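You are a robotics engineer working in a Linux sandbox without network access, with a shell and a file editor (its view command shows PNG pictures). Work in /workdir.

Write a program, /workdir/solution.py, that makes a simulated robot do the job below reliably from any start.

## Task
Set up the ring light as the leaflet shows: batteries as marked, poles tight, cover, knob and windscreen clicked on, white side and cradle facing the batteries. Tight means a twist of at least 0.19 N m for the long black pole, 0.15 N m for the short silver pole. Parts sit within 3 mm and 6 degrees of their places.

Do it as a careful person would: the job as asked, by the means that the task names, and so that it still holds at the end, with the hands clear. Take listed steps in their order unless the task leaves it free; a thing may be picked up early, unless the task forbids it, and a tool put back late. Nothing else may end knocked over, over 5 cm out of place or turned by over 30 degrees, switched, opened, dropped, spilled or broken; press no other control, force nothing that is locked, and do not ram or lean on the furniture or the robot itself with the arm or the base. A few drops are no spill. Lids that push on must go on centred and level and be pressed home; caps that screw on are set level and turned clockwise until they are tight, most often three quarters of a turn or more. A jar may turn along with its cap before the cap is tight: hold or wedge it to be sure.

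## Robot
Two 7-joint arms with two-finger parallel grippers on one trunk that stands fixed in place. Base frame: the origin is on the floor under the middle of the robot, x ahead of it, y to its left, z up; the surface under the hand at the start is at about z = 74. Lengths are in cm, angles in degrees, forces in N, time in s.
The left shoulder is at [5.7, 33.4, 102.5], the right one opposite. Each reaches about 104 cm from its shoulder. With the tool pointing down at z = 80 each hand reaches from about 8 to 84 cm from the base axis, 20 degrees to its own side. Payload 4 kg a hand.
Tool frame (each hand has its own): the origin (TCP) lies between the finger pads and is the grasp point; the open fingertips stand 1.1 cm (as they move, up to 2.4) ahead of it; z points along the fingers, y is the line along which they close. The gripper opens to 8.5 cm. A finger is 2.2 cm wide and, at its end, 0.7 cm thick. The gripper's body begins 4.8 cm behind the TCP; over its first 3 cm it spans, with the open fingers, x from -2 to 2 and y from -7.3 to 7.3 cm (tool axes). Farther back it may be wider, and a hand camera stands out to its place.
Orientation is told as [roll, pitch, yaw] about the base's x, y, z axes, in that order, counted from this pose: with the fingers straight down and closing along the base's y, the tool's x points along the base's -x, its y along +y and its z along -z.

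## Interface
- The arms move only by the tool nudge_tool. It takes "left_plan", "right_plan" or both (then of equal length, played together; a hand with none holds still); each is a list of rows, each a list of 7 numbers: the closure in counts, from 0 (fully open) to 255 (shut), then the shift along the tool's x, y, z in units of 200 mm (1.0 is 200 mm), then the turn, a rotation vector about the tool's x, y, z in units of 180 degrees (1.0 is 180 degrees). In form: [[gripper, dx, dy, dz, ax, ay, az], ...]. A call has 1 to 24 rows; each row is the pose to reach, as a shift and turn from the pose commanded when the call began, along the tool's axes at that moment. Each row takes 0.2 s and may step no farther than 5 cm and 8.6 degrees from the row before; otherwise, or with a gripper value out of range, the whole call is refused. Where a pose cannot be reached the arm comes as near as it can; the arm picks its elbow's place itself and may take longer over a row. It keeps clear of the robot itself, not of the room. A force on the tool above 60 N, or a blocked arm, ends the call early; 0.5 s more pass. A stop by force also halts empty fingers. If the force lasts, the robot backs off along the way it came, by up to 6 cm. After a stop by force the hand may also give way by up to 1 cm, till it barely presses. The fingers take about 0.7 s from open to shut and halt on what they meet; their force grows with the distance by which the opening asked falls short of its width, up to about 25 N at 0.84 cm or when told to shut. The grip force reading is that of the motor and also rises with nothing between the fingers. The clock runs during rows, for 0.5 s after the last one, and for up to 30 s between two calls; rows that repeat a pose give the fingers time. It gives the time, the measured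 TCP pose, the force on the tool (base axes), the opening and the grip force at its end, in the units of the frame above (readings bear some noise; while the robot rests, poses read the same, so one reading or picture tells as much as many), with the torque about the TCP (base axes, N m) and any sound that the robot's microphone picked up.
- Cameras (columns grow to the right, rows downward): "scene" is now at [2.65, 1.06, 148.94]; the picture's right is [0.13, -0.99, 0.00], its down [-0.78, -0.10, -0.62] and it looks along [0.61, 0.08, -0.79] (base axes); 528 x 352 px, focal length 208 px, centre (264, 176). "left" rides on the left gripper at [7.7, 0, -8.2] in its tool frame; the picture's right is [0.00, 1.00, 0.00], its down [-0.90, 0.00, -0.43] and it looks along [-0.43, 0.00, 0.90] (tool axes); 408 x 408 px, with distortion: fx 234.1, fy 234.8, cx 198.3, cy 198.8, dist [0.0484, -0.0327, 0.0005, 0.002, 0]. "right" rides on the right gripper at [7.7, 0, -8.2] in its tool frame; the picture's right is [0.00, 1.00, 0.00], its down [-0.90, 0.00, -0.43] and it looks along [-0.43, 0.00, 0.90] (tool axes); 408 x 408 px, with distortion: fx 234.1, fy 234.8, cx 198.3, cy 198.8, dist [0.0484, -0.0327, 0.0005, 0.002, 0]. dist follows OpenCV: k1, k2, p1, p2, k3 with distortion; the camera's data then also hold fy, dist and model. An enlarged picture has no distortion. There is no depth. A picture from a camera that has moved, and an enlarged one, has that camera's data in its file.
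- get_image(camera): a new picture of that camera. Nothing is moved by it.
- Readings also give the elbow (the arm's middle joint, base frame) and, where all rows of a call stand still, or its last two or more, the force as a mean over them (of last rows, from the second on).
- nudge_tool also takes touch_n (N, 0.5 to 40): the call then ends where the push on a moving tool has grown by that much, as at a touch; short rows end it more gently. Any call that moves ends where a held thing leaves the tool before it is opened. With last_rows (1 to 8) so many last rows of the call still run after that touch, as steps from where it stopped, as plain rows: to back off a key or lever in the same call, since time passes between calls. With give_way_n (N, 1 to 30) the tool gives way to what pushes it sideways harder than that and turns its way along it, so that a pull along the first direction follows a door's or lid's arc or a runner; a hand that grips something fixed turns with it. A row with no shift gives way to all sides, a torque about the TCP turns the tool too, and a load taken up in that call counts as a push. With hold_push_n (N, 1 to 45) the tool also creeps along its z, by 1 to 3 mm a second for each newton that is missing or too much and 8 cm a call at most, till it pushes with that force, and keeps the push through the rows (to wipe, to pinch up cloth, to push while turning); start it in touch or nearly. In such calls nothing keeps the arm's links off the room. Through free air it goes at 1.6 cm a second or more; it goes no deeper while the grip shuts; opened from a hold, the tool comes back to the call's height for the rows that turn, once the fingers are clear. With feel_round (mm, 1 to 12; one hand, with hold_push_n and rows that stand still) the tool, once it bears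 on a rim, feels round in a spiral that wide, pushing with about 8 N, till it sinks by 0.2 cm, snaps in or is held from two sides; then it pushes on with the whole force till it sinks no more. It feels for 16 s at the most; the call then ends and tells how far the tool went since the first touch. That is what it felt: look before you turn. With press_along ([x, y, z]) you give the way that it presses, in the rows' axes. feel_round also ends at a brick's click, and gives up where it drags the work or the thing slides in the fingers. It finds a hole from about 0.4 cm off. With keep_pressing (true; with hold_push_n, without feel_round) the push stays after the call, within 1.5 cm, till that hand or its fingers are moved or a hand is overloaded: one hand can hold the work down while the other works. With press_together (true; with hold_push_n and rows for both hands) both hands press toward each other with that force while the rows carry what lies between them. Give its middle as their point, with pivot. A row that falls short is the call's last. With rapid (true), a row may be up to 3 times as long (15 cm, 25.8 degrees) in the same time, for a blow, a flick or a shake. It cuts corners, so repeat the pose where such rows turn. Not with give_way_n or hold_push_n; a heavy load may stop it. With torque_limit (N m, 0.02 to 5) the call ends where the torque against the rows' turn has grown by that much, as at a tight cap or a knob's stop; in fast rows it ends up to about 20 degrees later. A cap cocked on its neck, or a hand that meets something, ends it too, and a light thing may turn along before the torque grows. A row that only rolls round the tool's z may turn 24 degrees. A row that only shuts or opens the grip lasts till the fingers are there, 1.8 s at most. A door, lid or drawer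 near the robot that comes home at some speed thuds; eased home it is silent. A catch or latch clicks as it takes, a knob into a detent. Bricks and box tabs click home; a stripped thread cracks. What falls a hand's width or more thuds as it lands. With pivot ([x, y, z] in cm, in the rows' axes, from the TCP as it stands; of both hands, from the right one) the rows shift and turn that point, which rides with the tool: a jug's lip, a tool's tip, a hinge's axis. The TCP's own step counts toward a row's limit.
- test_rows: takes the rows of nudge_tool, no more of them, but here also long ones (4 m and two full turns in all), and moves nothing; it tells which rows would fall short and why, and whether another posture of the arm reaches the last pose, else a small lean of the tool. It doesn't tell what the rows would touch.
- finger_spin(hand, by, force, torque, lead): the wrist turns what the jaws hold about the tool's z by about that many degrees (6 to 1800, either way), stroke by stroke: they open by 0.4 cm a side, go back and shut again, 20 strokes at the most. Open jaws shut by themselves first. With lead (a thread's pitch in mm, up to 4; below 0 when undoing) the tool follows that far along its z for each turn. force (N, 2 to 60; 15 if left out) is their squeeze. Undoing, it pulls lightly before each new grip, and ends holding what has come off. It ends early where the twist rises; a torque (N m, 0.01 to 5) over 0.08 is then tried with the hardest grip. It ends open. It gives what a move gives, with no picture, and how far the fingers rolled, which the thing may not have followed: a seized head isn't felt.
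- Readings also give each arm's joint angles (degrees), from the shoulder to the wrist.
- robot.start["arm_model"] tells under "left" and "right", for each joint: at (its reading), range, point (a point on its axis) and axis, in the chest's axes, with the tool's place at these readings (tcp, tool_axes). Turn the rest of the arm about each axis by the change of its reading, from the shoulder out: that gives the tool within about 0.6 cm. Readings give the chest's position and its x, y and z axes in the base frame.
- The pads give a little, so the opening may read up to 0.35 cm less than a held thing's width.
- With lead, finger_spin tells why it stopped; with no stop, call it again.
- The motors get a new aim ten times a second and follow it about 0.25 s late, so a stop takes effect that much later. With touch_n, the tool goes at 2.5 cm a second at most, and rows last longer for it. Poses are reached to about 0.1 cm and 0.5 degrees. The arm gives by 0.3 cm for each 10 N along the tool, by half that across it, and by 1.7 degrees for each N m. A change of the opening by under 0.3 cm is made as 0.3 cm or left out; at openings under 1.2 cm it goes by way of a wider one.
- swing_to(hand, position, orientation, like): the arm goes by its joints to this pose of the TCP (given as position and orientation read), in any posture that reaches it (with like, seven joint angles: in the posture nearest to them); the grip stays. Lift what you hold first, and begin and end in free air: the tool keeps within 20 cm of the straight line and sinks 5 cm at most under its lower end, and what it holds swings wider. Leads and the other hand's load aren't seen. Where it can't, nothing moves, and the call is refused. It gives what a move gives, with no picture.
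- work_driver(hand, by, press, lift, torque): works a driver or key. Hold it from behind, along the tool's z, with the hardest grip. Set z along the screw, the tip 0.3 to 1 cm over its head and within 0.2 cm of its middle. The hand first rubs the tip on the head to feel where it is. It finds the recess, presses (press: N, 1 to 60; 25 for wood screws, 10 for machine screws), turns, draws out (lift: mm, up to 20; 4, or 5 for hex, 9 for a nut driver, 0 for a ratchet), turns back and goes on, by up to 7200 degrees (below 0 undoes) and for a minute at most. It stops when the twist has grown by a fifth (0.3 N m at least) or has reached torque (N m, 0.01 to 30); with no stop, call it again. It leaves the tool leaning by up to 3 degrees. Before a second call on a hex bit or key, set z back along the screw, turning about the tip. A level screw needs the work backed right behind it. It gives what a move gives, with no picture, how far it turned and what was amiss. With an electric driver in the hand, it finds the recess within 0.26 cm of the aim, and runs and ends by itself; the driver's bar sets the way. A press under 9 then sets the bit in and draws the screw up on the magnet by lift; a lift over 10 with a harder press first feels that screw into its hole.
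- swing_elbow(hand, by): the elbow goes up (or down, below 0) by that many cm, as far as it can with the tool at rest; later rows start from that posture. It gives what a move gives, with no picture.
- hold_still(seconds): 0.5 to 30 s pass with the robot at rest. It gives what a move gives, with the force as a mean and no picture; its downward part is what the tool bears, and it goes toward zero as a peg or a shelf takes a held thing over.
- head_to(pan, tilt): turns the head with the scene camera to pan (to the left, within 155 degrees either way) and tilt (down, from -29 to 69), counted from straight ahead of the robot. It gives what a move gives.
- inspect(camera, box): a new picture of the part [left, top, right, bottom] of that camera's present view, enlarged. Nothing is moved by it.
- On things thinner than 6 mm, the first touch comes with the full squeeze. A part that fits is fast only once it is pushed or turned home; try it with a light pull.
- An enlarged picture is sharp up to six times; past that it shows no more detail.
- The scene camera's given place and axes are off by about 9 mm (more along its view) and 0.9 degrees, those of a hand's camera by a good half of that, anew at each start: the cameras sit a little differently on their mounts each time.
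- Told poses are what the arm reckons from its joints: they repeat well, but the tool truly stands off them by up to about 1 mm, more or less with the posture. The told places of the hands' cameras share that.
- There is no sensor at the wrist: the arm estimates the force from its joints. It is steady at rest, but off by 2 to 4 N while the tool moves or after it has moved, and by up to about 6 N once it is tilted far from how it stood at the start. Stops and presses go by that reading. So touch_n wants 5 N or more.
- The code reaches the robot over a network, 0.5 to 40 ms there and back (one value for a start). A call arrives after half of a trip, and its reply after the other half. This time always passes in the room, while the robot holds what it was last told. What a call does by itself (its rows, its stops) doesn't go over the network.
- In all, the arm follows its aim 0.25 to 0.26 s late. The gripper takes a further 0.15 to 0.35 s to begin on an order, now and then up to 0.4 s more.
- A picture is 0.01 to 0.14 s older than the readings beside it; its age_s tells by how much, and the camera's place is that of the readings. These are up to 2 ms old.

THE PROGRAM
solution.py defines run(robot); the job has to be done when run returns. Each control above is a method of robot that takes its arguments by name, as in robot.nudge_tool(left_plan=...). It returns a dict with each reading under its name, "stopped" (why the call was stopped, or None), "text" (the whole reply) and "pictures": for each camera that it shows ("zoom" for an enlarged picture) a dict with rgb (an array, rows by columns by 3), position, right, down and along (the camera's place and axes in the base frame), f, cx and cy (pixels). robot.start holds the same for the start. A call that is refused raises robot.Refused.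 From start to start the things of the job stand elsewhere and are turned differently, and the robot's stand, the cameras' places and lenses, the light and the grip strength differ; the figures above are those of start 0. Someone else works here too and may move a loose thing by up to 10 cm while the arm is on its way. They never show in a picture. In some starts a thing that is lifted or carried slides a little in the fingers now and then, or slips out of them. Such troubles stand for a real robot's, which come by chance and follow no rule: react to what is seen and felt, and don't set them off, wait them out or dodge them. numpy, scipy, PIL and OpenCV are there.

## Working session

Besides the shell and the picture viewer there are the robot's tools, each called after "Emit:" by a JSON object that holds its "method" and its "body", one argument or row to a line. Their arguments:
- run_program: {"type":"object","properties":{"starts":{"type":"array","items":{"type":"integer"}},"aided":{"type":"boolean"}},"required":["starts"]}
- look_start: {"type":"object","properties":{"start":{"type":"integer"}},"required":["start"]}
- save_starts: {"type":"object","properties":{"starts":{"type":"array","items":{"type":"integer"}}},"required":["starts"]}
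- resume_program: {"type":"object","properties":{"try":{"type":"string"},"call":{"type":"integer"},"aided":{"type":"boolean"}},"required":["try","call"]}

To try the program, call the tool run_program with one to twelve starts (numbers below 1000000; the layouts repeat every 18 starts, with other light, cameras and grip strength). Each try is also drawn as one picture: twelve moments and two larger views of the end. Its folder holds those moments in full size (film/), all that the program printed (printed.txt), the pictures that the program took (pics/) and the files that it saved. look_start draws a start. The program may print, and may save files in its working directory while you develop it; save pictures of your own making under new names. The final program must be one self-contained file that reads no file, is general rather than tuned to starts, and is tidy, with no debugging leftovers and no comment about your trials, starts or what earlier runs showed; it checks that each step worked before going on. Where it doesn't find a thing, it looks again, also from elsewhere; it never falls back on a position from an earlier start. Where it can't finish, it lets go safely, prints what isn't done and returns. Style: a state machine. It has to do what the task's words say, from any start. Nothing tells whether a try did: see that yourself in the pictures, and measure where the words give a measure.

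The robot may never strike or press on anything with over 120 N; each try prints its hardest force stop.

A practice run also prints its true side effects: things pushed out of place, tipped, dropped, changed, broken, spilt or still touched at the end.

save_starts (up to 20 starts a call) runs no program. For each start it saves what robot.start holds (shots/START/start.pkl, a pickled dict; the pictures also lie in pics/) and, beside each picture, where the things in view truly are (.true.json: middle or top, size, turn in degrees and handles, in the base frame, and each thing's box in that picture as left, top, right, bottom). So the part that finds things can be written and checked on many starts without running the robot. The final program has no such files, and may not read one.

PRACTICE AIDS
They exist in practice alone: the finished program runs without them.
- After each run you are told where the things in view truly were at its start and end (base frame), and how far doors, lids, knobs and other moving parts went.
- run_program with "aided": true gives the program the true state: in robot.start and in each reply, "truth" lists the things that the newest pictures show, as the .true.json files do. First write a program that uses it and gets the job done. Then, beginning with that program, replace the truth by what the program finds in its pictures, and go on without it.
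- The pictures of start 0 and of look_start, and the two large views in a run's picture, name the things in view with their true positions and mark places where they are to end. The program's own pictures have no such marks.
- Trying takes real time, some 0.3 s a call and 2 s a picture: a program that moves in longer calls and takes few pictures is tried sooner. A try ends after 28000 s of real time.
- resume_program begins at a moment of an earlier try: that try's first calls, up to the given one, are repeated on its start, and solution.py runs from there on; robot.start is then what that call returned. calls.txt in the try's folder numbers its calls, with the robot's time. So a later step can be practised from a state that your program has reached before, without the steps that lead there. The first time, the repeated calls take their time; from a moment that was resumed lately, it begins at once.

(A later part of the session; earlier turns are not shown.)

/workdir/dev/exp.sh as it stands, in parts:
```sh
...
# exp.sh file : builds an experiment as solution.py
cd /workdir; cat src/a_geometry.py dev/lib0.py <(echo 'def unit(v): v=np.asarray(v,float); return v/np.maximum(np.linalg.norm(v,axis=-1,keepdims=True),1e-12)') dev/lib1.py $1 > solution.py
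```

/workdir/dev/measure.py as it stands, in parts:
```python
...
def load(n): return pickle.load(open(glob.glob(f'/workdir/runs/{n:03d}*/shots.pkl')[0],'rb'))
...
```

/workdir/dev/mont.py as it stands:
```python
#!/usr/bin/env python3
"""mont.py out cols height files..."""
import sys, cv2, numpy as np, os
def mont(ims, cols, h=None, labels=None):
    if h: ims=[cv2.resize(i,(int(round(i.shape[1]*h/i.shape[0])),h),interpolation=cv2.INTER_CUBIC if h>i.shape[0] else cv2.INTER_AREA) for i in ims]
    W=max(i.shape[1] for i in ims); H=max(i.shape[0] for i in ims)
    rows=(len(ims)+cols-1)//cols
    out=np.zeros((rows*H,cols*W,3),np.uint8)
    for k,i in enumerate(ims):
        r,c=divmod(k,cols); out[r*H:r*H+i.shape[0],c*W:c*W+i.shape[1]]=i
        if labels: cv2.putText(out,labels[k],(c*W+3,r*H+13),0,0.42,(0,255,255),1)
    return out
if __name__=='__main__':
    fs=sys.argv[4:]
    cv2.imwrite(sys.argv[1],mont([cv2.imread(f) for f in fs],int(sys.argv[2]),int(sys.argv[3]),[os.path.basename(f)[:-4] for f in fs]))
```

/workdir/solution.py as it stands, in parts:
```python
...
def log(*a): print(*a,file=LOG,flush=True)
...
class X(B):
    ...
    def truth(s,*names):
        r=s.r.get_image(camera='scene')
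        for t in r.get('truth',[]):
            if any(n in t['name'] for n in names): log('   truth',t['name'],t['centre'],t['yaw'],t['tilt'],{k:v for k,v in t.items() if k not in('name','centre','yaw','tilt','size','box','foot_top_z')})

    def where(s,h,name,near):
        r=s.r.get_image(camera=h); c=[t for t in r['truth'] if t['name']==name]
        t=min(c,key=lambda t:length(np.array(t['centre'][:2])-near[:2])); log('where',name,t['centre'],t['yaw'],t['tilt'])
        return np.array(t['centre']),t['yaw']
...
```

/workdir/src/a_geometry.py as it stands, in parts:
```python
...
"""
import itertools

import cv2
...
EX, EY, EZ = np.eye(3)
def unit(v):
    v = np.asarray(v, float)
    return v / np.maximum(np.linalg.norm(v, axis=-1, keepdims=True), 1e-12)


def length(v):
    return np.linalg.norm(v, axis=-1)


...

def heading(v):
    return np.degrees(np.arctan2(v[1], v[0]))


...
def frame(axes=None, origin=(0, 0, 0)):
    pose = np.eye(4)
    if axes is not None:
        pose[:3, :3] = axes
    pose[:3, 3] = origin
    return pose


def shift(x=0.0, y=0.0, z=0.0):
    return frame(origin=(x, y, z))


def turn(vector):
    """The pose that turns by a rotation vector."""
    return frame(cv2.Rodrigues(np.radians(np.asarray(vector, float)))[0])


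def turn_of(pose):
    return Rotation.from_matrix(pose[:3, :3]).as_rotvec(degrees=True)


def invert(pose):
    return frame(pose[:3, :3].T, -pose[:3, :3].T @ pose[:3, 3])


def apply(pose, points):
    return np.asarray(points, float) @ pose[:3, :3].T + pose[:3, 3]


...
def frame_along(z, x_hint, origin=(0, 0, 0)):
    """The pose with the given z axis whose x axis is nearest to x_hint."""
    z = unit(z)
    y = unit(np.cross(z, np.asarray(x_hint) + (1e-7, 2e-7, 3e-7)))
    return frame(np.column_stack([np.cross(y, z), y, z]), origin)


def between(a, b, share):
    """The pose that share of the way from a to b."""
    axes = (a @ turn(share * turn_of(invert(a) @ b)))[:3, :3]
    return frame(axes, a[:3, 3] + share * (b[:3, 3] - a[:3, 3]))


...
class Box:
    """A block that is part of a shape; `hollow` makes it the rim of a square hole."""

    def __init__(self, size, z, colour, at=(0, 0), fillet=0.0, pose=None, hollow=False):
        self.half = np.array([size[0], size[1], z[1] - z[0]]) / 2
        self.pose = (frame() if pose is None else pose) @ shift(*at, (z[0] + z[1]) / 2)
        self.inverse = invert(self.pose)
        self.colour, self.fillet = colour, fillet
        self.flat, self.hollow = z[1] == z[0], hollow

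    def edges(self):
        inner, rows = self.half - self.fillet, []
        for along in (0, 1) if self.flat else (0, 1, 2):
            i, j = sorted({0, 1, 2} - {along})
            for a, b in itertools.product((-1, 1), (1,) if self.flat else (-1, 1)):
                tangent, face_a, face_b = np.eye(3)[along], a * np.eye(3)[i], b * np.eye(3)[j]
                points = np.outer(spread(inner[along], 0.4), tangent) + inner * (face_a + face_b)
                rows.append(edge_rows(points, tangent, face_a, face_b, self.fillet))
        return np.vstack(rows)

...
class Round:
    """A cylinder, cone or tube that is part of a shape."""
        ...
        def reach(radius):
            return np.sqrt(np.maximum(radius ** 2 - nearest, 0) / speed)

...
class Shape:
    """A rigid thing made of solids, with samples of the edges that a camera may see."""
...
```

```bash
cd /workdir && cat > src/b_shapes.py <<'E'


# ----------------------------------------------------------------------------- the kit
# A part's origin is the middle of its underside, and its z axis points up, as assembled.
# On the foot, x runs from the batteries to the knob and y from the batteries to the post.

PLATE_TOP = 1.6
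POST = (0.0, 5.5)
KNOB_SHAFT = (4.5, -4.5)
BAYS = ((-2.5, 0.0), (-2.5, -3.0), (-2.5, -6.0))
SOCKET_OFFSET = 10.5
BOARD_SIZE, BOARD_TOP = (26.0, 21.0), 1.1
RING_FACE = shift(z=10.6) @ turn(90 * EX)


def bay_solids(x, y):
    solids = [Box((4.8, 1.12), (1.63, 1.63), 'mark', (x, y))]
    for end in (-1, 1):
        solids += [Box((0.26, 1.0), (PLATE_TOP, 2.75), 'metal', (x + 2.74 * end, y), 0.1),
                   Box((0.2, 1.77), (PLATE_TOP, 2.4), 'dark', (x + 3.0 * end, y), quiet=True)]
        solids += [Box((0.55, 0.3), (PLATE_TOP, 2.4), 'dark', (x + 2.0 * end, y + side), quiet=True)
                   for side in (-0.89, 0.89)]
    return solids


def crossbar_solids(end):
    socket = (end * SOCKET_OFFSET, 0)
    return [Box((8.4, 1.15), (0.25, 1.25), 'dark', (end * 5.4, 0), 0.15),
            Box((2.1, 2.1), (0, 2.4), 'dark', socket),
            Box((1.5, 1.5), (2.4, 2.4), 'dark', socket, hollow=True)]


SHAPES = {
    'foot': Shape(
        Box((15, 17), (0, PLATE_TOP), 'dark', fillet=0.3),
        Round((2.0, 1.4), (PLATE_TOP, 2.6), 'dark', POST, rims=(False, False)),
        Round(1.4, (2.6, 4.6), 'dark', POST, rims=(False, True)),
        Box((1.34, 1.34), (4.6, 6.2), 'metal', POST, 0.1),
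        Round(0.4, (6.2, 7.6), 'metal', POST, (0, 0.15), rims=(False, True)),
        Round(1.3, (PLATE_TOP, 1.9), 'dark', KNOB_SHAFT),
        Round(0.28, (1.9, 3.0), 'metal', KNOB_SHAFT, (0, 0.12), rims=(False, True)),
        *[solid for bay in BAYS for solid in bay_solids(*bay)]),
    'battery board': Shape(
        Box(BOARD_SIZE, (0, BOARD_TOP), 'wood'),
        *[Box((9.8, 0.6), (BOARD_TOP, 1.9), 'wood', (-6.3, y)) for y in (-8.35, -4.73)]),
    'ring board': Shape(
        Box(BOARD_SIZE, (0, BOARD_TOP), 'wood'),
        *[Box((2.1, 2.1), (BOARD_TOP, 3.1), 'wood', at) for at in ((-9.6, 6.2), (7.5, -5.0))],
        *[Round(0.3, (BOARD_TOP, 2.1), 'wood', (x, -5.5)) for x in (-10, -5)],
        Round(0.45, (BOARD_TOP, 3.1), 'wood', (3, 6.5))),
    'battery': Shape(
        Round(0.7, (0, 3.3), 'green', fillet=(0.05, 0), rims=(True, False)),
        Round(0.7, (3.3, 5.0), 'orange', fillet=(0, 0.05))),
    'cover': Shape(
        Box((6.8, 8.7), (0, 1.85), 'grey', fillet=0.05),
        Box((1.2, 4.3), (1.65, 3.2), 'grey', fillet=0.15)),
    'knob': Shape(Round(1.2, (0, 1.8), 'red', fillet=(0.03, 0.25))),
    'crossbar': Shape(
        Box((2.8, 2.8), (0, 1.6), 'dark'),
        Box((1.47, 1.47), (1.6, 1.6), 'dark', hollow=True),
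        *crossbar_solids(-1), *crossbar_solids(1)),
    'black pole': Shape(
        Round(1.25, (0, 7.0), 'dark', fillet=(0.05, 0.1)),
        Round(0.4, (7.0, 8.4), 'metal', fillet=(0, 0.15), rims=(False, True))),
    'silver pole': Shape(
        Round(1.25, (0, 5.0), 'metal', fillet=(0.05, 0.08)),
        Round(0.43, (5.0, 7.0), 'metal', fillet=(0, 0.15), rims=(False, True))),
    'cradle': Shape(
        Box((3.1, 0.6), (2.3, 9.0), 'teal', (0, 0.45), 0.12),
        Box((7.95, 2.19), (2.08, 2.57), 'teal', (0, -0.32), 0.1),
        *[Box((0.36, 2.19), (2.3, 5.14), 'teal', (x, -0.32), 0.1) for x in (-3.8, 3.8)],
        Box((1.17, 1.17), (0, 2.08), 'dark')),
    'microphone': Shape(
        Round(1.05, (2.3, 6.1), 'metal', fillet=(0.1, 0.1)),
        Round(0.94, (6.1, 8.4), 'dark', fillet=(0, 0.5)),
        Box((1.17, 1.17), (0, 2.3), 'dark')),
    'windscreen': Shape(Round(1.7, (0, 3.8), 'yellow', fillet=(0.05, 1.35))),
    'ring': Shape(
        Round(8.0, (-1.1, 0.2), 'dark', pose=RING_FACE, bore=5.35, fillet=(0.45, 0)),
        Round(7.85, (0.2, 1.1), 'white', pose=RING_FACE, bore=5.5, fillet=(0, 0.7), rims=(False, True)),
        Round(1.1, (0, 3.0), 'dark', rims=(True, False))),
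}


# ----------------------------------------------------------------------------- the gripper

WIDE_OPEN = 8.5
CAMERA_MOUNT = frame_along((-0.43, 0, 0.9028), EY, (7.67, 0, -8.1))


def fingertip(opening):
    """How far the fingertips stand ahead of the TCP."""
    return np.sqrt(5.715 ** 2 - (opening / 2 - 0.52) ** 2) - 3.26


@functools.lru_cache(maxsize=32)
def finger_pads(opening):
    tip = fingertip(opening)
    return Shape(*[Box((2.2, 0.65), (tip - 3.75, tip), 'any', (0, side * (opening + 0.65) / 2))
                   for side in (-1, 1)])


@functools.lru_cache(maxsize=256)
def hand_balls(opening):
    """Balls (x, y, z, radius in the tool frame) that fill the gripper, its camera and the wrist."""
    half, tip = opening / 2, fingertip(opening)
    knuckle = np.array([half + 2.5, tip - 5.3])
    hinge = np.array([5.8 + 0.07 * opening, -7.0 - 0.235 * opening])
    finger = [(x, half + 0.33, tip - z, 0.35) for x in (-0.75, -0.25, 0.25, 0.75)
              for z in (0.35, 0.9, 1.5, 2.1, 2.7, 3.4)]
    finger += [(0, half + 0.65, tip - z, 0.75) for z in (1.25, 1.9, 2.6, 3.3, 4.0)]
    links = ((np.array([half + 0.85, tip - 4.7]), np.array([1.3, -8.0])), (knuckle, hinge))
    finger += [(x, *(a + share * (b - a)), 0.95) for a, b in links
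               for share in (0, 0.33, 0.67, 1) for x in (-0.8, 0.8)]
    finger += [(0, 0.6, -6.6, 1.9), (0, 1.6, -6.6, 1.9), (0, 3.0, -8.8, 2.1),
               (-4.2, 0.6, -9.4, 1.8), (-4.2, 0.6, -11.3, 1.8),
               (6.0, 2.7, -14.3, 2.8), (6.0, 2.7, -16.5, 2.8)]
    middle = [(8.15, 0, -9.9, 2.2), (5.8, 0, -11.2, 1.8), (0, 0, -11.8, 4.0)]
    middle += [(0, 0, -z, 4.4) for z in (14.5, 18)] + [(0, 0, -z, 5.3) for z in (22, 26.5, 31)]
    return np.array(finger + [(x, -y, z, radius) for x, y, z, radius in finger] + middle)
E
cat > src/c_arm.py <<'E'


# ----------------------------------------------------------------------------- the arms

SIDES = {'left': 1, 'right': -1}
TOOL_DOWN = np.diag([-1.0, 1.0, -1.0])
ROW_SHIFT, ROW_TURN, CALL_ROWS = 4.5, 8.0, 24


class Setback(Exception):
    """A motion didn't go as planned."""


class Dropped(Setback):
    """The held part left the fingers."""


class Link:
    """Passes calls to the robot, and keeps the newest readings and the count of snaps heard."""

    def __init__(self, robot):
        self.robot, self.readings, self.snaps = robot, robot.start, 0

    def call(self, control, **arguments):
        try:
            reply = getattr(self.robot, control)(**arguments)
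        except self.robot.Refused as refusal:
            raise Setback(f'{control} was refused: {refusal}') from refusal
        if 'left_position' in reply:
            self.readings = reply
        self.snaps += 'snap' in str(reply.get('heard'))
        return reply


class Arm:
    """One arm: its readings, a model of its reach, and its motions."""

    def __init__(self, link, side):
        self.link, self.side, self.sign = link, side, SIDES[side]
        model = link.robot.start['arm_model'][side]
        points = np.array(model['point'] + [model['tcp']]) + link.readings['chest position']
        self.shoulder = np.append(points[0, :2], points[1, 2])
        self.upper, self.fore, self.hand = length(points[[3, 5, 7]] - points[[1, 3, 5]])
        self.span = self.upper + self.fore - 0.55
        self.closure = 0
        self.load = None

    def reading(self, name):
        return np.array(self.link.readings[f'{self.side}_{name}'], float)

    @property
    def pose(self):
        axes = Rotation.from_euler('xyz', self.reading('orientation'), degrees=True).as_matrix()
        return frame(axes @ TOOL_DOWN, self.reading('position'))

    @property
    def opening(self):
        return round(float(self.reading('opening')), 2)

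    def balls(self):
        """Balls in the base frame that fill the whole arm as it stands."""
        hand, pose, elbow = hand_balls(round(self.opening, 1)), self.pose, self.reading('elbow')
        links = np.vstack([np.linspace(apply(pose, -self.hand * EZ), elbow, 9),
                           np.linspace(elbow, self.shoulder, 11)])
        return np.vstack([np.column_stack([apply(pose, hand[:, :3]), hand[:, 3]]),
                          np.column_stack([links, np.full(len(links), 6.0)])])

    # The model takes the elbow to stand straight above the line from shoulder to wrist.

    def wrist_offsets(self, poses):
        return poses[..., :3, 3] - self.hand * poses[..., :3, 2] - self.shoulder

    def postures(self, poses):
        """Per pose: the arm's heading, the pitch of upper arm and forearm, and the wrist's three angles."""
        offset = self.wrist_offsets(poses)
        distance = length(offset)

        def corner(near, far):
            return np.arccos(np.clip((near ** 2 + distance ** 2 - far ** 2) / (2 * near * distance), -1, 1))

        bearing, slope = np.arctan2(offset[:, 1], offset[:, 0]), np.arccos(offset[:, 2] / distance)
        upper, fore = slope - corner(self.upper, self.fore), slope + corner(self.fore, self.upper)
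        forearm = Rotation.from_euler('ZY', np.column_stack([bearing, fore])).as_matrix()
        wrist = forearm.transpose(0, 2, 1) @ poses[:, :3, :3]
        return np.degrees(np.column_stack([
            bearing, upper, fore, np.arctan2(wrist[:, 1, 2], wrist[:, 0, 2]),
            np.arccos(np.clip(wrist[:, 2, 2], -1, 1)), np.arctan2(-wrist[:, 2, 1], wrist[:, 2, 0])]))

    def strain(self, poses):
        """Per pose: how awkward it is for the arm, infinite where it is out of reach."""
        distance = length(self.wrist_offsets(poses))
        twist, bend, roll = np.abs(self.postures(poses)[:, 3:]).T
        strain = (ramp(twist, 50, 120) + 2 * ramp(bend, 35, 10) + 2 * ramp(bend, 95, 112)
                  + 2 * ramp(roll, 115, 160) + roll / 600 + ramp(distance, self.span - 1.5, self.span) / 2)
        possible = (distance > 32) & (distance <= self.span) & (bend > 10) & (bend < 112)
        return np.where(possible & (twist < 120) & (roll < 160), strain, np.inf)

    def drawn_in(self, poses):
        """The poses, shifted level toward the shoulder as far as the arm's length asks."""
        offset, poses = self.wrist_offsets(poses), poses.copy()
        excess = length(offset[:, :2]) - np.sqrt(np.maximum(self.span ** 2 - offset[:, 2] ** 2, 0))
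        poses[:, :2, 3] -= np.maximum(excess, 0)[:, None] * unit(offset[:, :2])
        return poses

    def turning(self, start, goal, shares):
        """Orientations between two poses that the wrist passes without meeting its stops."""
        first, last = self.postures(np.array([start, goal]))
        angles = first + np.outer(shares, last - first)
        forearm = Rotation.from_euler('ZY', angles[:, [0, 2]], degrees=True)
        return (forearm * Rotation.from_euler('ZYZ', angles[:, 3:] + (0, 0, 180), degrees=True)).as_matrix()

    def rows(self, poses):
        steps = invert(self.pose) @ np.array(poses)
        return [[self.closure, *map(float, step[:3, 3] / 20), *map(float, turn_of(step) / 180)] for step in steps]

    def can_follow(self, poses):
        """Asks the robot whether the arm, as it stands, gets through these poses."""
        picked = np.unique(np.linspace(0, len(poses) - 1, CALL_ROWS).round().astype(int))
        reply = self.link.call('test_rows', **{f'{self.side}_plan': self.rows(np.array(poses)[picked])})
        return 'fall short' not in reply['text']

    def play(self, rows, **options):
        """Plays one call of rows; tells whether it ended at a touch that was asked for."""
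        stopped = self.link.call('nudge_tool', **{f'{self.side}_plan': rows}, **options)['stopped'] or ''
        if 'left the tool' in stopped:
            raise Dropped(stopped)
        if stopped and 'as was asked' not in stopped and 'feel_round' not in options:
            raise Setback(stopped)
        return bool(stopped)

    def follow(self, poses, **options):
        """Goes through poses that lie one row apart; tells whether it ended at a touch."""
        for part in np.array_split(np.array(poses), -(-len(poses) // (CALL_ROWS - 3))):
            if self.play(self.rows([*line(self.pose, part[0], ROW_SHIFT + 0.4, ROW_TURN + 0.5), *part[1:]]),
                         **options):
                return True
        return False

    def move(self, goal, step=2.0, **options):
        return self.follow(line(self.pose, goal, step, ROW_TURN), **options)

    def swing(self, goal):
        """Goes to a pose by the joints, into the posture that the model assumes."""
        bearing, upper, fore, twist, bend, roll = self.postures(goal[None])[0]
        joints = [-self.sign * bearing, upper, 0, fore - upper, self.sign * twist, bend, self.sign * roll]
        angles = Rotation.from_matrix(goal[:3, :3] @ TOOL_DOWN).as_euler('xyz', degrees=True)
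        self.link.call('swing_to', hand=self.side, position=goal[:3, 3].tolist(),
                       orientation=angles.tolist(), like=[float(joint) for joint in joints])

    def set_opening(self, opening):
        closure = int(np.clip(round(255 * (1 - opening / WIDE_OPEN)), 0, 255))
        if closure != self.closure:
            self.closure = closure
            self.link.call('nudge_tool', **{f'{self.side}_plan': [[closure, 0, 0, 0, 0, 0, 0]]})
E
python - <<'E'
s=open('src/a_geometry.py').read()
s=s.replace("import itertools\n","import functools\nimport itertools\n")
s=s.replace('''def heading(v):''','''def ramp(value, start, end):
    """Rises from 0 at start to 1 at end."""
    return np.clip((value - start) / (end - start), 0, 1)


def heading(v):''')
s=s.replace('''def between(a, b, share):
    """The pose that share of the way from a to b."""
    axes = (a @ turn(share * turn_of(invert(a) @ b)))[:3, :3]
    return frame(axes, a[:3, 3] + share * (b[:3, 3] - a[:3, 3]))
''','''def line(start, goal, most_shift, most_turn):
    """Evenly spaced poses on the straight way to goal, without the start."""
    way, rotation = goal[:3, 3] - start[:3, 3], turn_of(invert(start) @ goal)
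    count = int(max(length(way) / most_shift, length(rotation) / most_turn)) + 1
    return np.array([shift(*share * way) @ start @ turn(share * rotation)
                     for share in np.arange(1, count + 1) / count])
''')
s=s.replace('''    """A block that is part of a shape; `hollow` makes it the rim of a square hole."""

    def __init__(self, size, z, colour, at=(0, 0), fillet=0.0, pose=None, hollow=False):''','''    """A block that is part of a shape: `hollow` for a square hole's rim, `quiet` if its edges don't show."""

    def __init__(self, size, z, colour, at=(0, 0), fillet=0.0, pose=None, hollow=False, quiet=False):''')
s=s.replace("self.flat, self.hollow = z[1] == z[0], hollow","self.flat, self.hollow, self.quiet = z[1] == z[0], hollow, quiet")
s=s.replace('''        inner, rows = self.half - self.fillet, []
        for along in (0, 1) if self.flat else (0, 1, 2):''','''        inner, rows = self.half - self.fillet, [np.zeros((0, 13))]
        for along in () if self.quiet else (0, 1) if self.flat else (0, 1, 2):''')
open('src/a_geometry.py','w').write(s)
E
cat > dev/d1.py <<'E'

import pickle,time,os
np.set_printoptions(precision=2,suppress=True,linewidth=200)
def looking(eye,target,side):
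    """tool pose whose camera is at eye, looks at target and stands out toward side"""
    along=unit(np.subtract(target,eye)); return frame_along(along,np.cross(along,side),eye)@invert(CAMERA_MOUNT)
def survey_poses(s):
    m=np.array([1,s,1])
    return [looking(np.array(e)*m,np.array(t)*m,np.array(d)*m) for e,t,d in(
        ((56,8,109),(62,30,74),(0,-1,0)),((73,10,110),(58,4,74),(1,0,0)),((80,32,110),(66,28,74),(1,0,0)),((62,54,109),(62,34,74),(0,1,0)),((38,48,114),(64,-4,84),(-.4,1,0)))]
def run(robot):
    LOG=open('log.txt','w'); log=lambda *a: print(*a,file=LOG,flush=True)
    link=Link(robot); arms={s:Arm(link,s) for s in SIDES}; shots=[]; truth={}
    def shot(cam,box,tag):
        t=time.time(); r=link.call('inspect',camera=cam,box=[int(v) for v in box]); c=dict(r['pictures']['zoom'])
        c.update(cam=cam,tag=tag,read={k:v for k,v in link.readings.items() if k not in('pictures','text','truth')}); shots.append(c)
        for x in r.get('truth') or []: truth[x['name'],tuple(np.round(x['centre'][:2]))]=x
        log('shot',cam,tag,'%.1f'%(time.time()-t))
    for s,a in arms.items():
        T=a.pose; T[2,3]=108; a.move(T,4); shot(s,[0,0,408,408],'survey')
        a.swing(survey_poses(a.sign)[-1]); log('swing',link.readings['t'],a.reading('joint angles'))
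    for s,a in arms.items():
        P=survey_poses(a.sign)
        for G in P[-2::-1]+P[-1:]:
            S=a.pose; q=a.postures(np.array([S,G])); n=int(max(length(G[:3,3]-S[:3,3])/4.4,abs(q[0]-q[1])[[0,3,4,5]].sum()/9,1))+1
            while True:
                sh=np.arange(1,n+1)/n; poses=np.array([frame(R,S[:3,3]+k*(G[:3,3]-S[:3,3])) for R,k in zip(a.turning(S,G,sh),sh)])
                if max(length(turn_of(invert(p)@q_)) for p,q_ in zip(poses,poses[1:]))<8: break
                n+=1
            if G is P[0]: t=time.time(); log(link.call('test_rows',**{s+'_plan':a.rows(poses[-24:])})['text'],time.time()-t)
            a.follow(poses); log(s,link.readings['t'],a.pose[:3,3]-G[:3,3],a.reading('joint angles'),q[1],a.strain(G[None]))
            shot(s,[0,0,408,408],'survey')
    c=robot.start['pictures']['scene']
    def head(p,w,tag):
        d=np.array(p)-c['position']; z=d@c['along']; u=np.array([d@c['right'],d@c['down']])/z*c['f']+[c['cx'],c['cy']]; w=max(29.5,w/z*c['f'])
        shot('scene',[u[0]-1.5*w,u[1]-w,u[0]+1.5*w,u[1]+w],tag)
    for y in(-26,30): head((60,y,76),23,'survey')
    for x in list(truth.values()):
        if x['name'] in('ring light foot','microphone','dimmer knob','short silver pole'):
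            r=max(x['size'])*.7; head(x['centre'],r,x['name'])
            for s,a in arms.items():
                p=apply(invert(a.pose@CAMERA_MOUNT),x['centre']); w=max(34,r/p[2]*234); u=np.clip(p[:2]/p[2]*234+200,w,408-w); shot(s,[*(u-w),*(u+w)],x['name'])
    for s,a in arms.items():
        a.set_opening(2.5); shot(s,[90,180,310,400],'pads')
    a.set_opening(0); log('grip',a.reading('grasp_force'),link.readings['t'])
    pickle.dump(dict(shots=shots,truth=list(truth.values()),start={k:v for k,v in robot.start.items() if k!='truth'}),open('shots.pkl','wb'))
E
cat src/[abc]_*.py dev/d1.py > solution.py; export OMP_NUM_THREADS=1; python - <<'E'
exec(open('/workdir/solution.py').read())
class R: start=pickle.load(open('/workdir/shots/0/start.pkl','rb'))
l=Link(R); 
for s in SIDES:
    a=Arm(l,s); print(a.shoulder,a.upper,a.fore,a.hand,a.span)
    P=np.array(survey_poses(a.sign)); print(np.c_[P[:,:3,3],a.postures(P),a.strain(P),length(a.wrist_offsets(P))])
    print(abs(a.turning(P[0],P[3],np.array([0,1.]))-P[[0,3],:3,:3]).max())
print({k:len(v.rows) for k,v in SHAPES.items()},len(hand_balls(2.0)))
E
```

```text
[  6.01  32.99 102.47] 42.08285755506628 31.442712987272586 30.95008562185249 72.97557054233887
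[[ 57.22  16.51 101.9  -23.37  27.74 103.8   10.27  70.06  63.1    0.11  58.28]
 [ 65.78   8.6  101.61 -18.39  45.02  90.22  -8.01  83.84 -18.2    0.03  68.  ]
 [ 72.96  31.04 101.4    1.3   52.65  82.57  -6.43  93.19   0.46   0.    71.09]
 [ 62.    45.75 101.49  15.06  39.3   94.89  -4.14  86.24 -74.63   0.12  65.23]
 [ 42.36  37.9  112.14  38.72   3.59 104.51 -38.14  81.57 -62.15   0.1   47.52]]
3.4015771135658833e-16
[  6.01 -33.01 102.47] 42.07470142496558 31.440499359902024 30.950072697814463 72.9652007848676
[[ 57.22 -16.51 101.9   23.39  27.75 103.78 -10.27  70.08 -63.09   0.11  58.29]
 [ 65.78  -8.6  101.61  18.4   45.05  90.19   8.01  83.87  18.22   0.03  68.01]
 [ 72.96 -31.04 101.4   -1.28  52.67  82.53   6.43  93.22  -0.44   0.    71.09]
 [ 62.   -45.75 101.49 -15.04  39.3   94.87   4.14  86.25  74.65   0.12  65.23]
 [ 42.36 -37.9  112.14 -38.69   3.57 104.5   38.14  81.56  62.18   0.1   47.51]]
4.476175255918504e-16
{'foot': 499, 'battery board': 300, 'ring board': 320, 'battery': 67, 'cover': 204, 'knob': 52, 'crossbar': 408, 'black pole': 91, 'silver pole': 90, 'cradle': 332, 'microphone': 150, 'windscreen': 76, 'ring': 278} 112
```

Emit:
{"method": "run_program", "body": {
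  "starts": [23],
  "aided": true
}}

```text
start 23: the program ran to its end; ended at 57 s after 49 calls; force stops 0; side effects: none; picture: runs/016_start23/film.png
truly, at the start (base frame, cm): ring light foot middle [63.5, 12.0, 77.8], turned -90.0 degrees; crossbar middle [67.9, 44.8, 76.3], turned 81.0 degrees; small light ring middle [65.8, -16.8, 84.4], turned -92.0 degrees; phone cradle middle [53.9, -20.9, 79.6], turned -92.0 degrees; microphone middle [71.0, -8.1, 78.2], turned 89.0 degrees; battery middle [52.5, 37.1, 75.8], turned -174.0 degrees; battery middle [58.4, 50.9, 75.3], turned 117.0 degrees; battery middle [59.1, 39.8, 75.8], turned -90.0 degrees; battery cover middle [51.3, 25.7, 76.5], turned 105.0 degrees; dimmer knob middle [64.3, 29.2, 76.0], turned -73.0 degrees; long black pole middle [51.4, -0.9, 79.3], turned -11.0 degrees; short silver pole middle [58.8, 3.8, 76.7], turned -13.0 degrees; foam windscreen middle [75.0, -11.6, 75.7], turned -143.0 degrees; battery parts board middle [61.0, 36.5, 74.9], turned -90.0 degrees; ring parts board middle [59.5, -13.6, 75.5], turned -92.0 degrees; side panel tube middle [76.2, 62.7, 74.5], turned -85.0 degrees
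truly, at the end (base frame, cm): ring light foot middle [63.5, 12.0, 77.8], turned -90.0 degrees; crossbar middle [67.9, 44.8, 76.3], turned 81.0 degrees; small light ring middle [65.8, -16.8, 84.4], turned -92.0 degrees; phone cradle middle [53.9, -20.9, 79.6], turned -92.0 degrees; microphone middle [71.0, -8.1, 78.2], turned 89.0 degrees; battery middle [52.5, 37.1, 75.8], turned -174.0 degrees; battery middle [58.4, 50.9, 75.3], turned 117.0 degrees; battery middle [59.1, 39.8, 75.8], turned -90.0 degrees; battery cover middle [51.3, 25.7, 76.5], turned 105.0 degrees; dimmer knob middle [64.3, 29.2, 76.0], turned -73.0 degrees; long black pole middle [51.4, -0.9, 79.3], turned -11.0 degrees; short silver pole middle [58.8, 3.8, 76.7], turned -13.0 degrees; foam windscreen middle [75.0, -11.6, 75.7], turned -143.0 degrees; battery parts board middle [61.0, 36.5, 74.9], turned -90.0 degrees
```

```bash
cd /workdir; cat runs/016*/log.txt | grep -v "^shot" | cut -c1-220; grep "^shot" runs/016*/log.txt | awk '{printf "%s:%s ",$2,$NF}'; python dev/mont.py v/a.png 5 320 $(ls runs/016*/pics/*zoom.png | head -12)
```

```text
swing 6.6 [-30.1   3.3   9.3 101.2 -38.4  82.1 -61.4]
swing 18.3 [-32.5   3.5   7.1 101.2 -38.7  82.1 -61.3]
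left 20.6 [0.03 0.11 0.01] [-11.3  39.5   9.3  55.4 -10.1  87.1 -70.8] [ 15.05  39.32  94.88  -4.14  86.24 -74.64] [0.12]
left 23.7 [-0.02 -0.01 -0.03] [-3.2 52.5 -7.8 30.7  0.2 92.2 -1.6] [ 1.29 52.69 82.54 -6.43 93.22  0.45] [0.]
left 25.4 [ 0.04 -0.04  0.08] [ 15.4  45.7  -8.5  44.3  -1.5  84.1 -21.4] [-18.39  45.06  90.2   -8.01  83.86 -18.21] [0.03]
every row is in reach 0.08228945732116699
left 28.7 [0.02 0.09 0.01] [  8.9  29.8 -24.   75.5  22.9  72.6  54.1] [-23.37  27.77 103.8   10.27  70.06  63.1 ] [0.11]
left 35.4 [-0.    0.06  0.14] [-26.6   3.3  13.  100.9 -38.4  82.5 -61.5] [ 38.7    3.6  104.52 -38.14  81.54 -62.16] [0.1]
right 37.7 [-0.   -0.01  0.02] [-14.1  39.6   2.3  54.9  -5.4  87.1 -73.9] [-15.05  39.31  94.88   4.14  86.24  74.64] [0.12]
right 40.8 [-0.   -0.05 -0.04] [ -4.9  53.3 -14.2  29.8   5.1  92.9  -3. ] [-1.29 52.68 82.55  6.43 93.21 -0.45] [0.]
right 42.5 [-0.05 -0.09 -0.07] [ 12.8  45.6 -16.1  45.8   5.   82.8 -24.2] [18.39 45.05 90.21  8.01 83.85 18.21] [0.03]
every row is in reach 0.07558584213256836
right 45.6 [0.04 0.03 0.01] [  4.4  31.3 -32.   75.2  27.2  73.9  51.1] [ 23.37  27.75 103.79 -10.27  70.07 -63.1 ] [0.11]
right 52.2 [ 0.1  -0.01  0.03] [-33.4   3.9   5.6 100.5 -38.1  82.3 -61.8] [-38.7    3.58 104.51  38.14  81.55  62.17] [0.1]
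grip 30.9 56.8
left:0.6 right:0.5 left:1.3 left:0.9 left:0.5 left:1.0 left:1.8 right:0.9 right:0.6 right:0.5 right:1.0 right:0.6 scene:0.5 scene:0.4 scene:0.3 left:0.4 right:2.1 scene:0.3 left:0.6 right:0.3 scene:0.3 left:0.3 right:1.1 scene:0.3 left:0.3 right:0.3 left:1.4 right:0.5 
```

View /workdir/v/a.png

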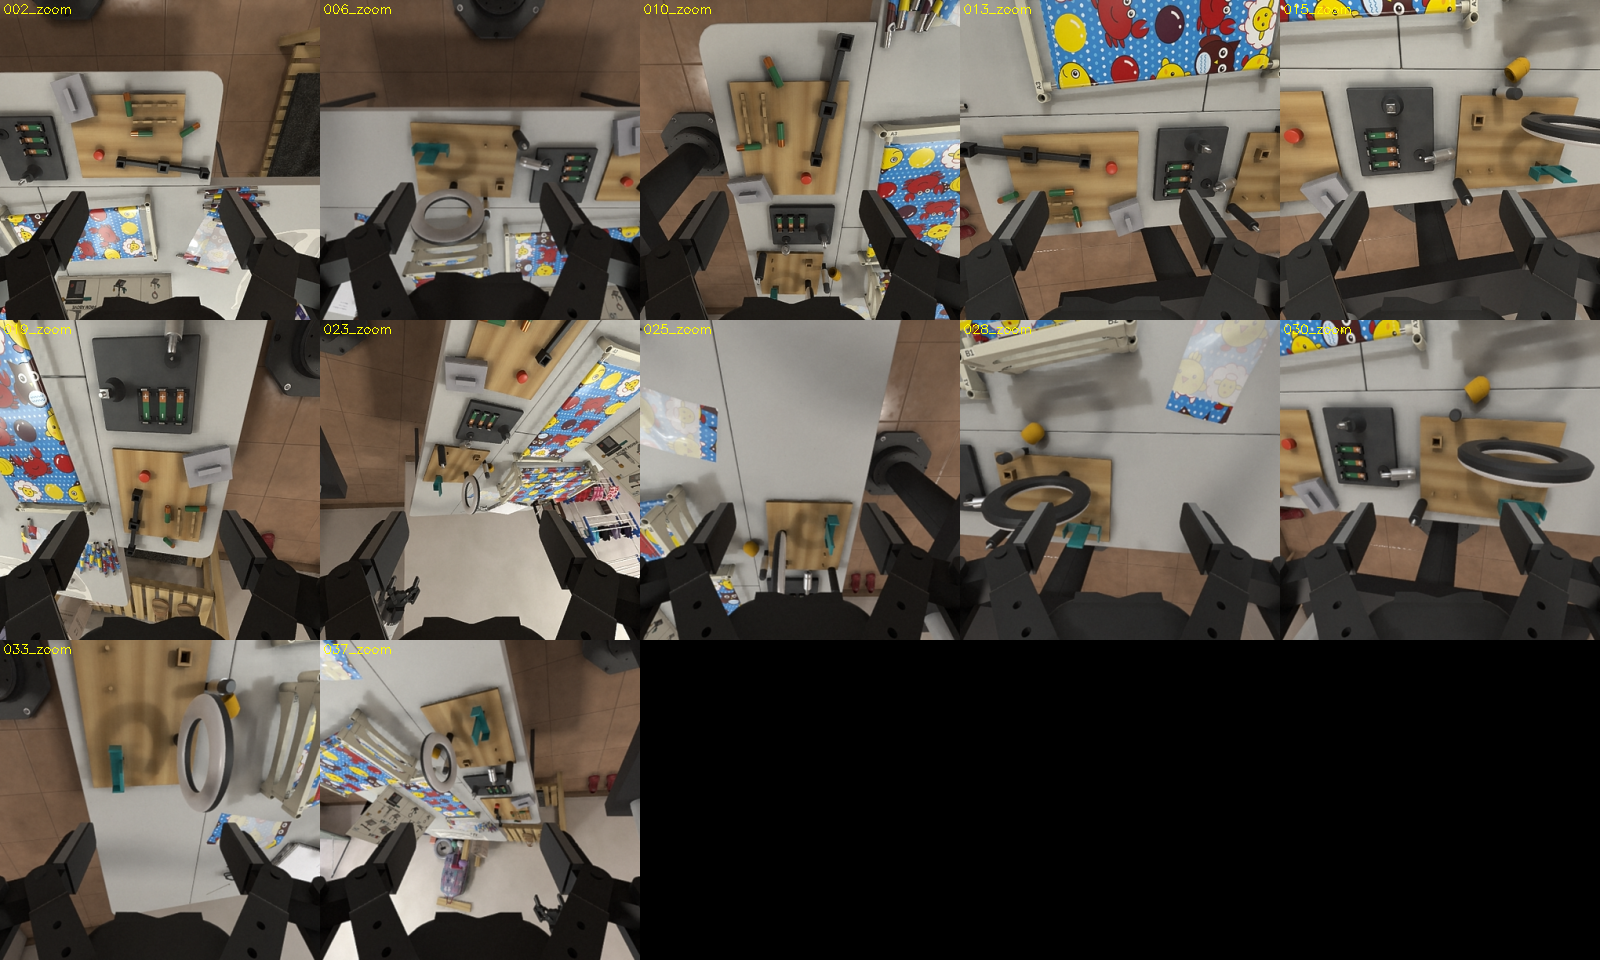

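```bash
cd /workdir && python - <<'E'
s=open('dev/d1.py').read()
s=s.replace("def survey_poses(s):\n","def survey_poses(s,y0=0):\n").replace("looking(np.array(e)*m,np.array(t)*m,","looking(np.array(e)*m+y0*EY,np.array(t)*m+y0*EY,")
s=s.replace("((56,8,109),(62,30,74),(0,-1,0)),((73,10,110),(58,4,74),(1,0,0)),((80,32,110),(66,28,74),(1,0,0)),((62,54,109),(62,34,74),(0,1,0))","((56,6,109),(62,26,74),(0,-1,0)),((69,12,110),(54,8,74),(1,0,0)),((78,28,110),(63,26,74),(1,0,0)),((62,44,109),(62,22,74),(0,1,0))")
s=s.replace("    for s,a in arms.items():\n        T=a.pose;","    c=robot.start['pictures']['scene']; y0=c['position'][1]+c['along'][1]*(74-c['position'][2])/c['along'][2]\n    for s,a in arms.items():\n        T=a.pose;")
s=s.replace("survey_poses(a.sign)[-1]","survey_poses(a.sign,y0)[-1]").replace("P=survey_poses(a.sign)\n","P=list(a.drawn_in(np.array(survey_poses(a.sign,y0))))\n").replace("for y in(-26,30)","for y in(y0-24,y0+24)")
open('dev/d1.py','w').write(s)
E
cat src/[abc]_*.py dev/d1.py > solution.py
```

```text
(no output)
```

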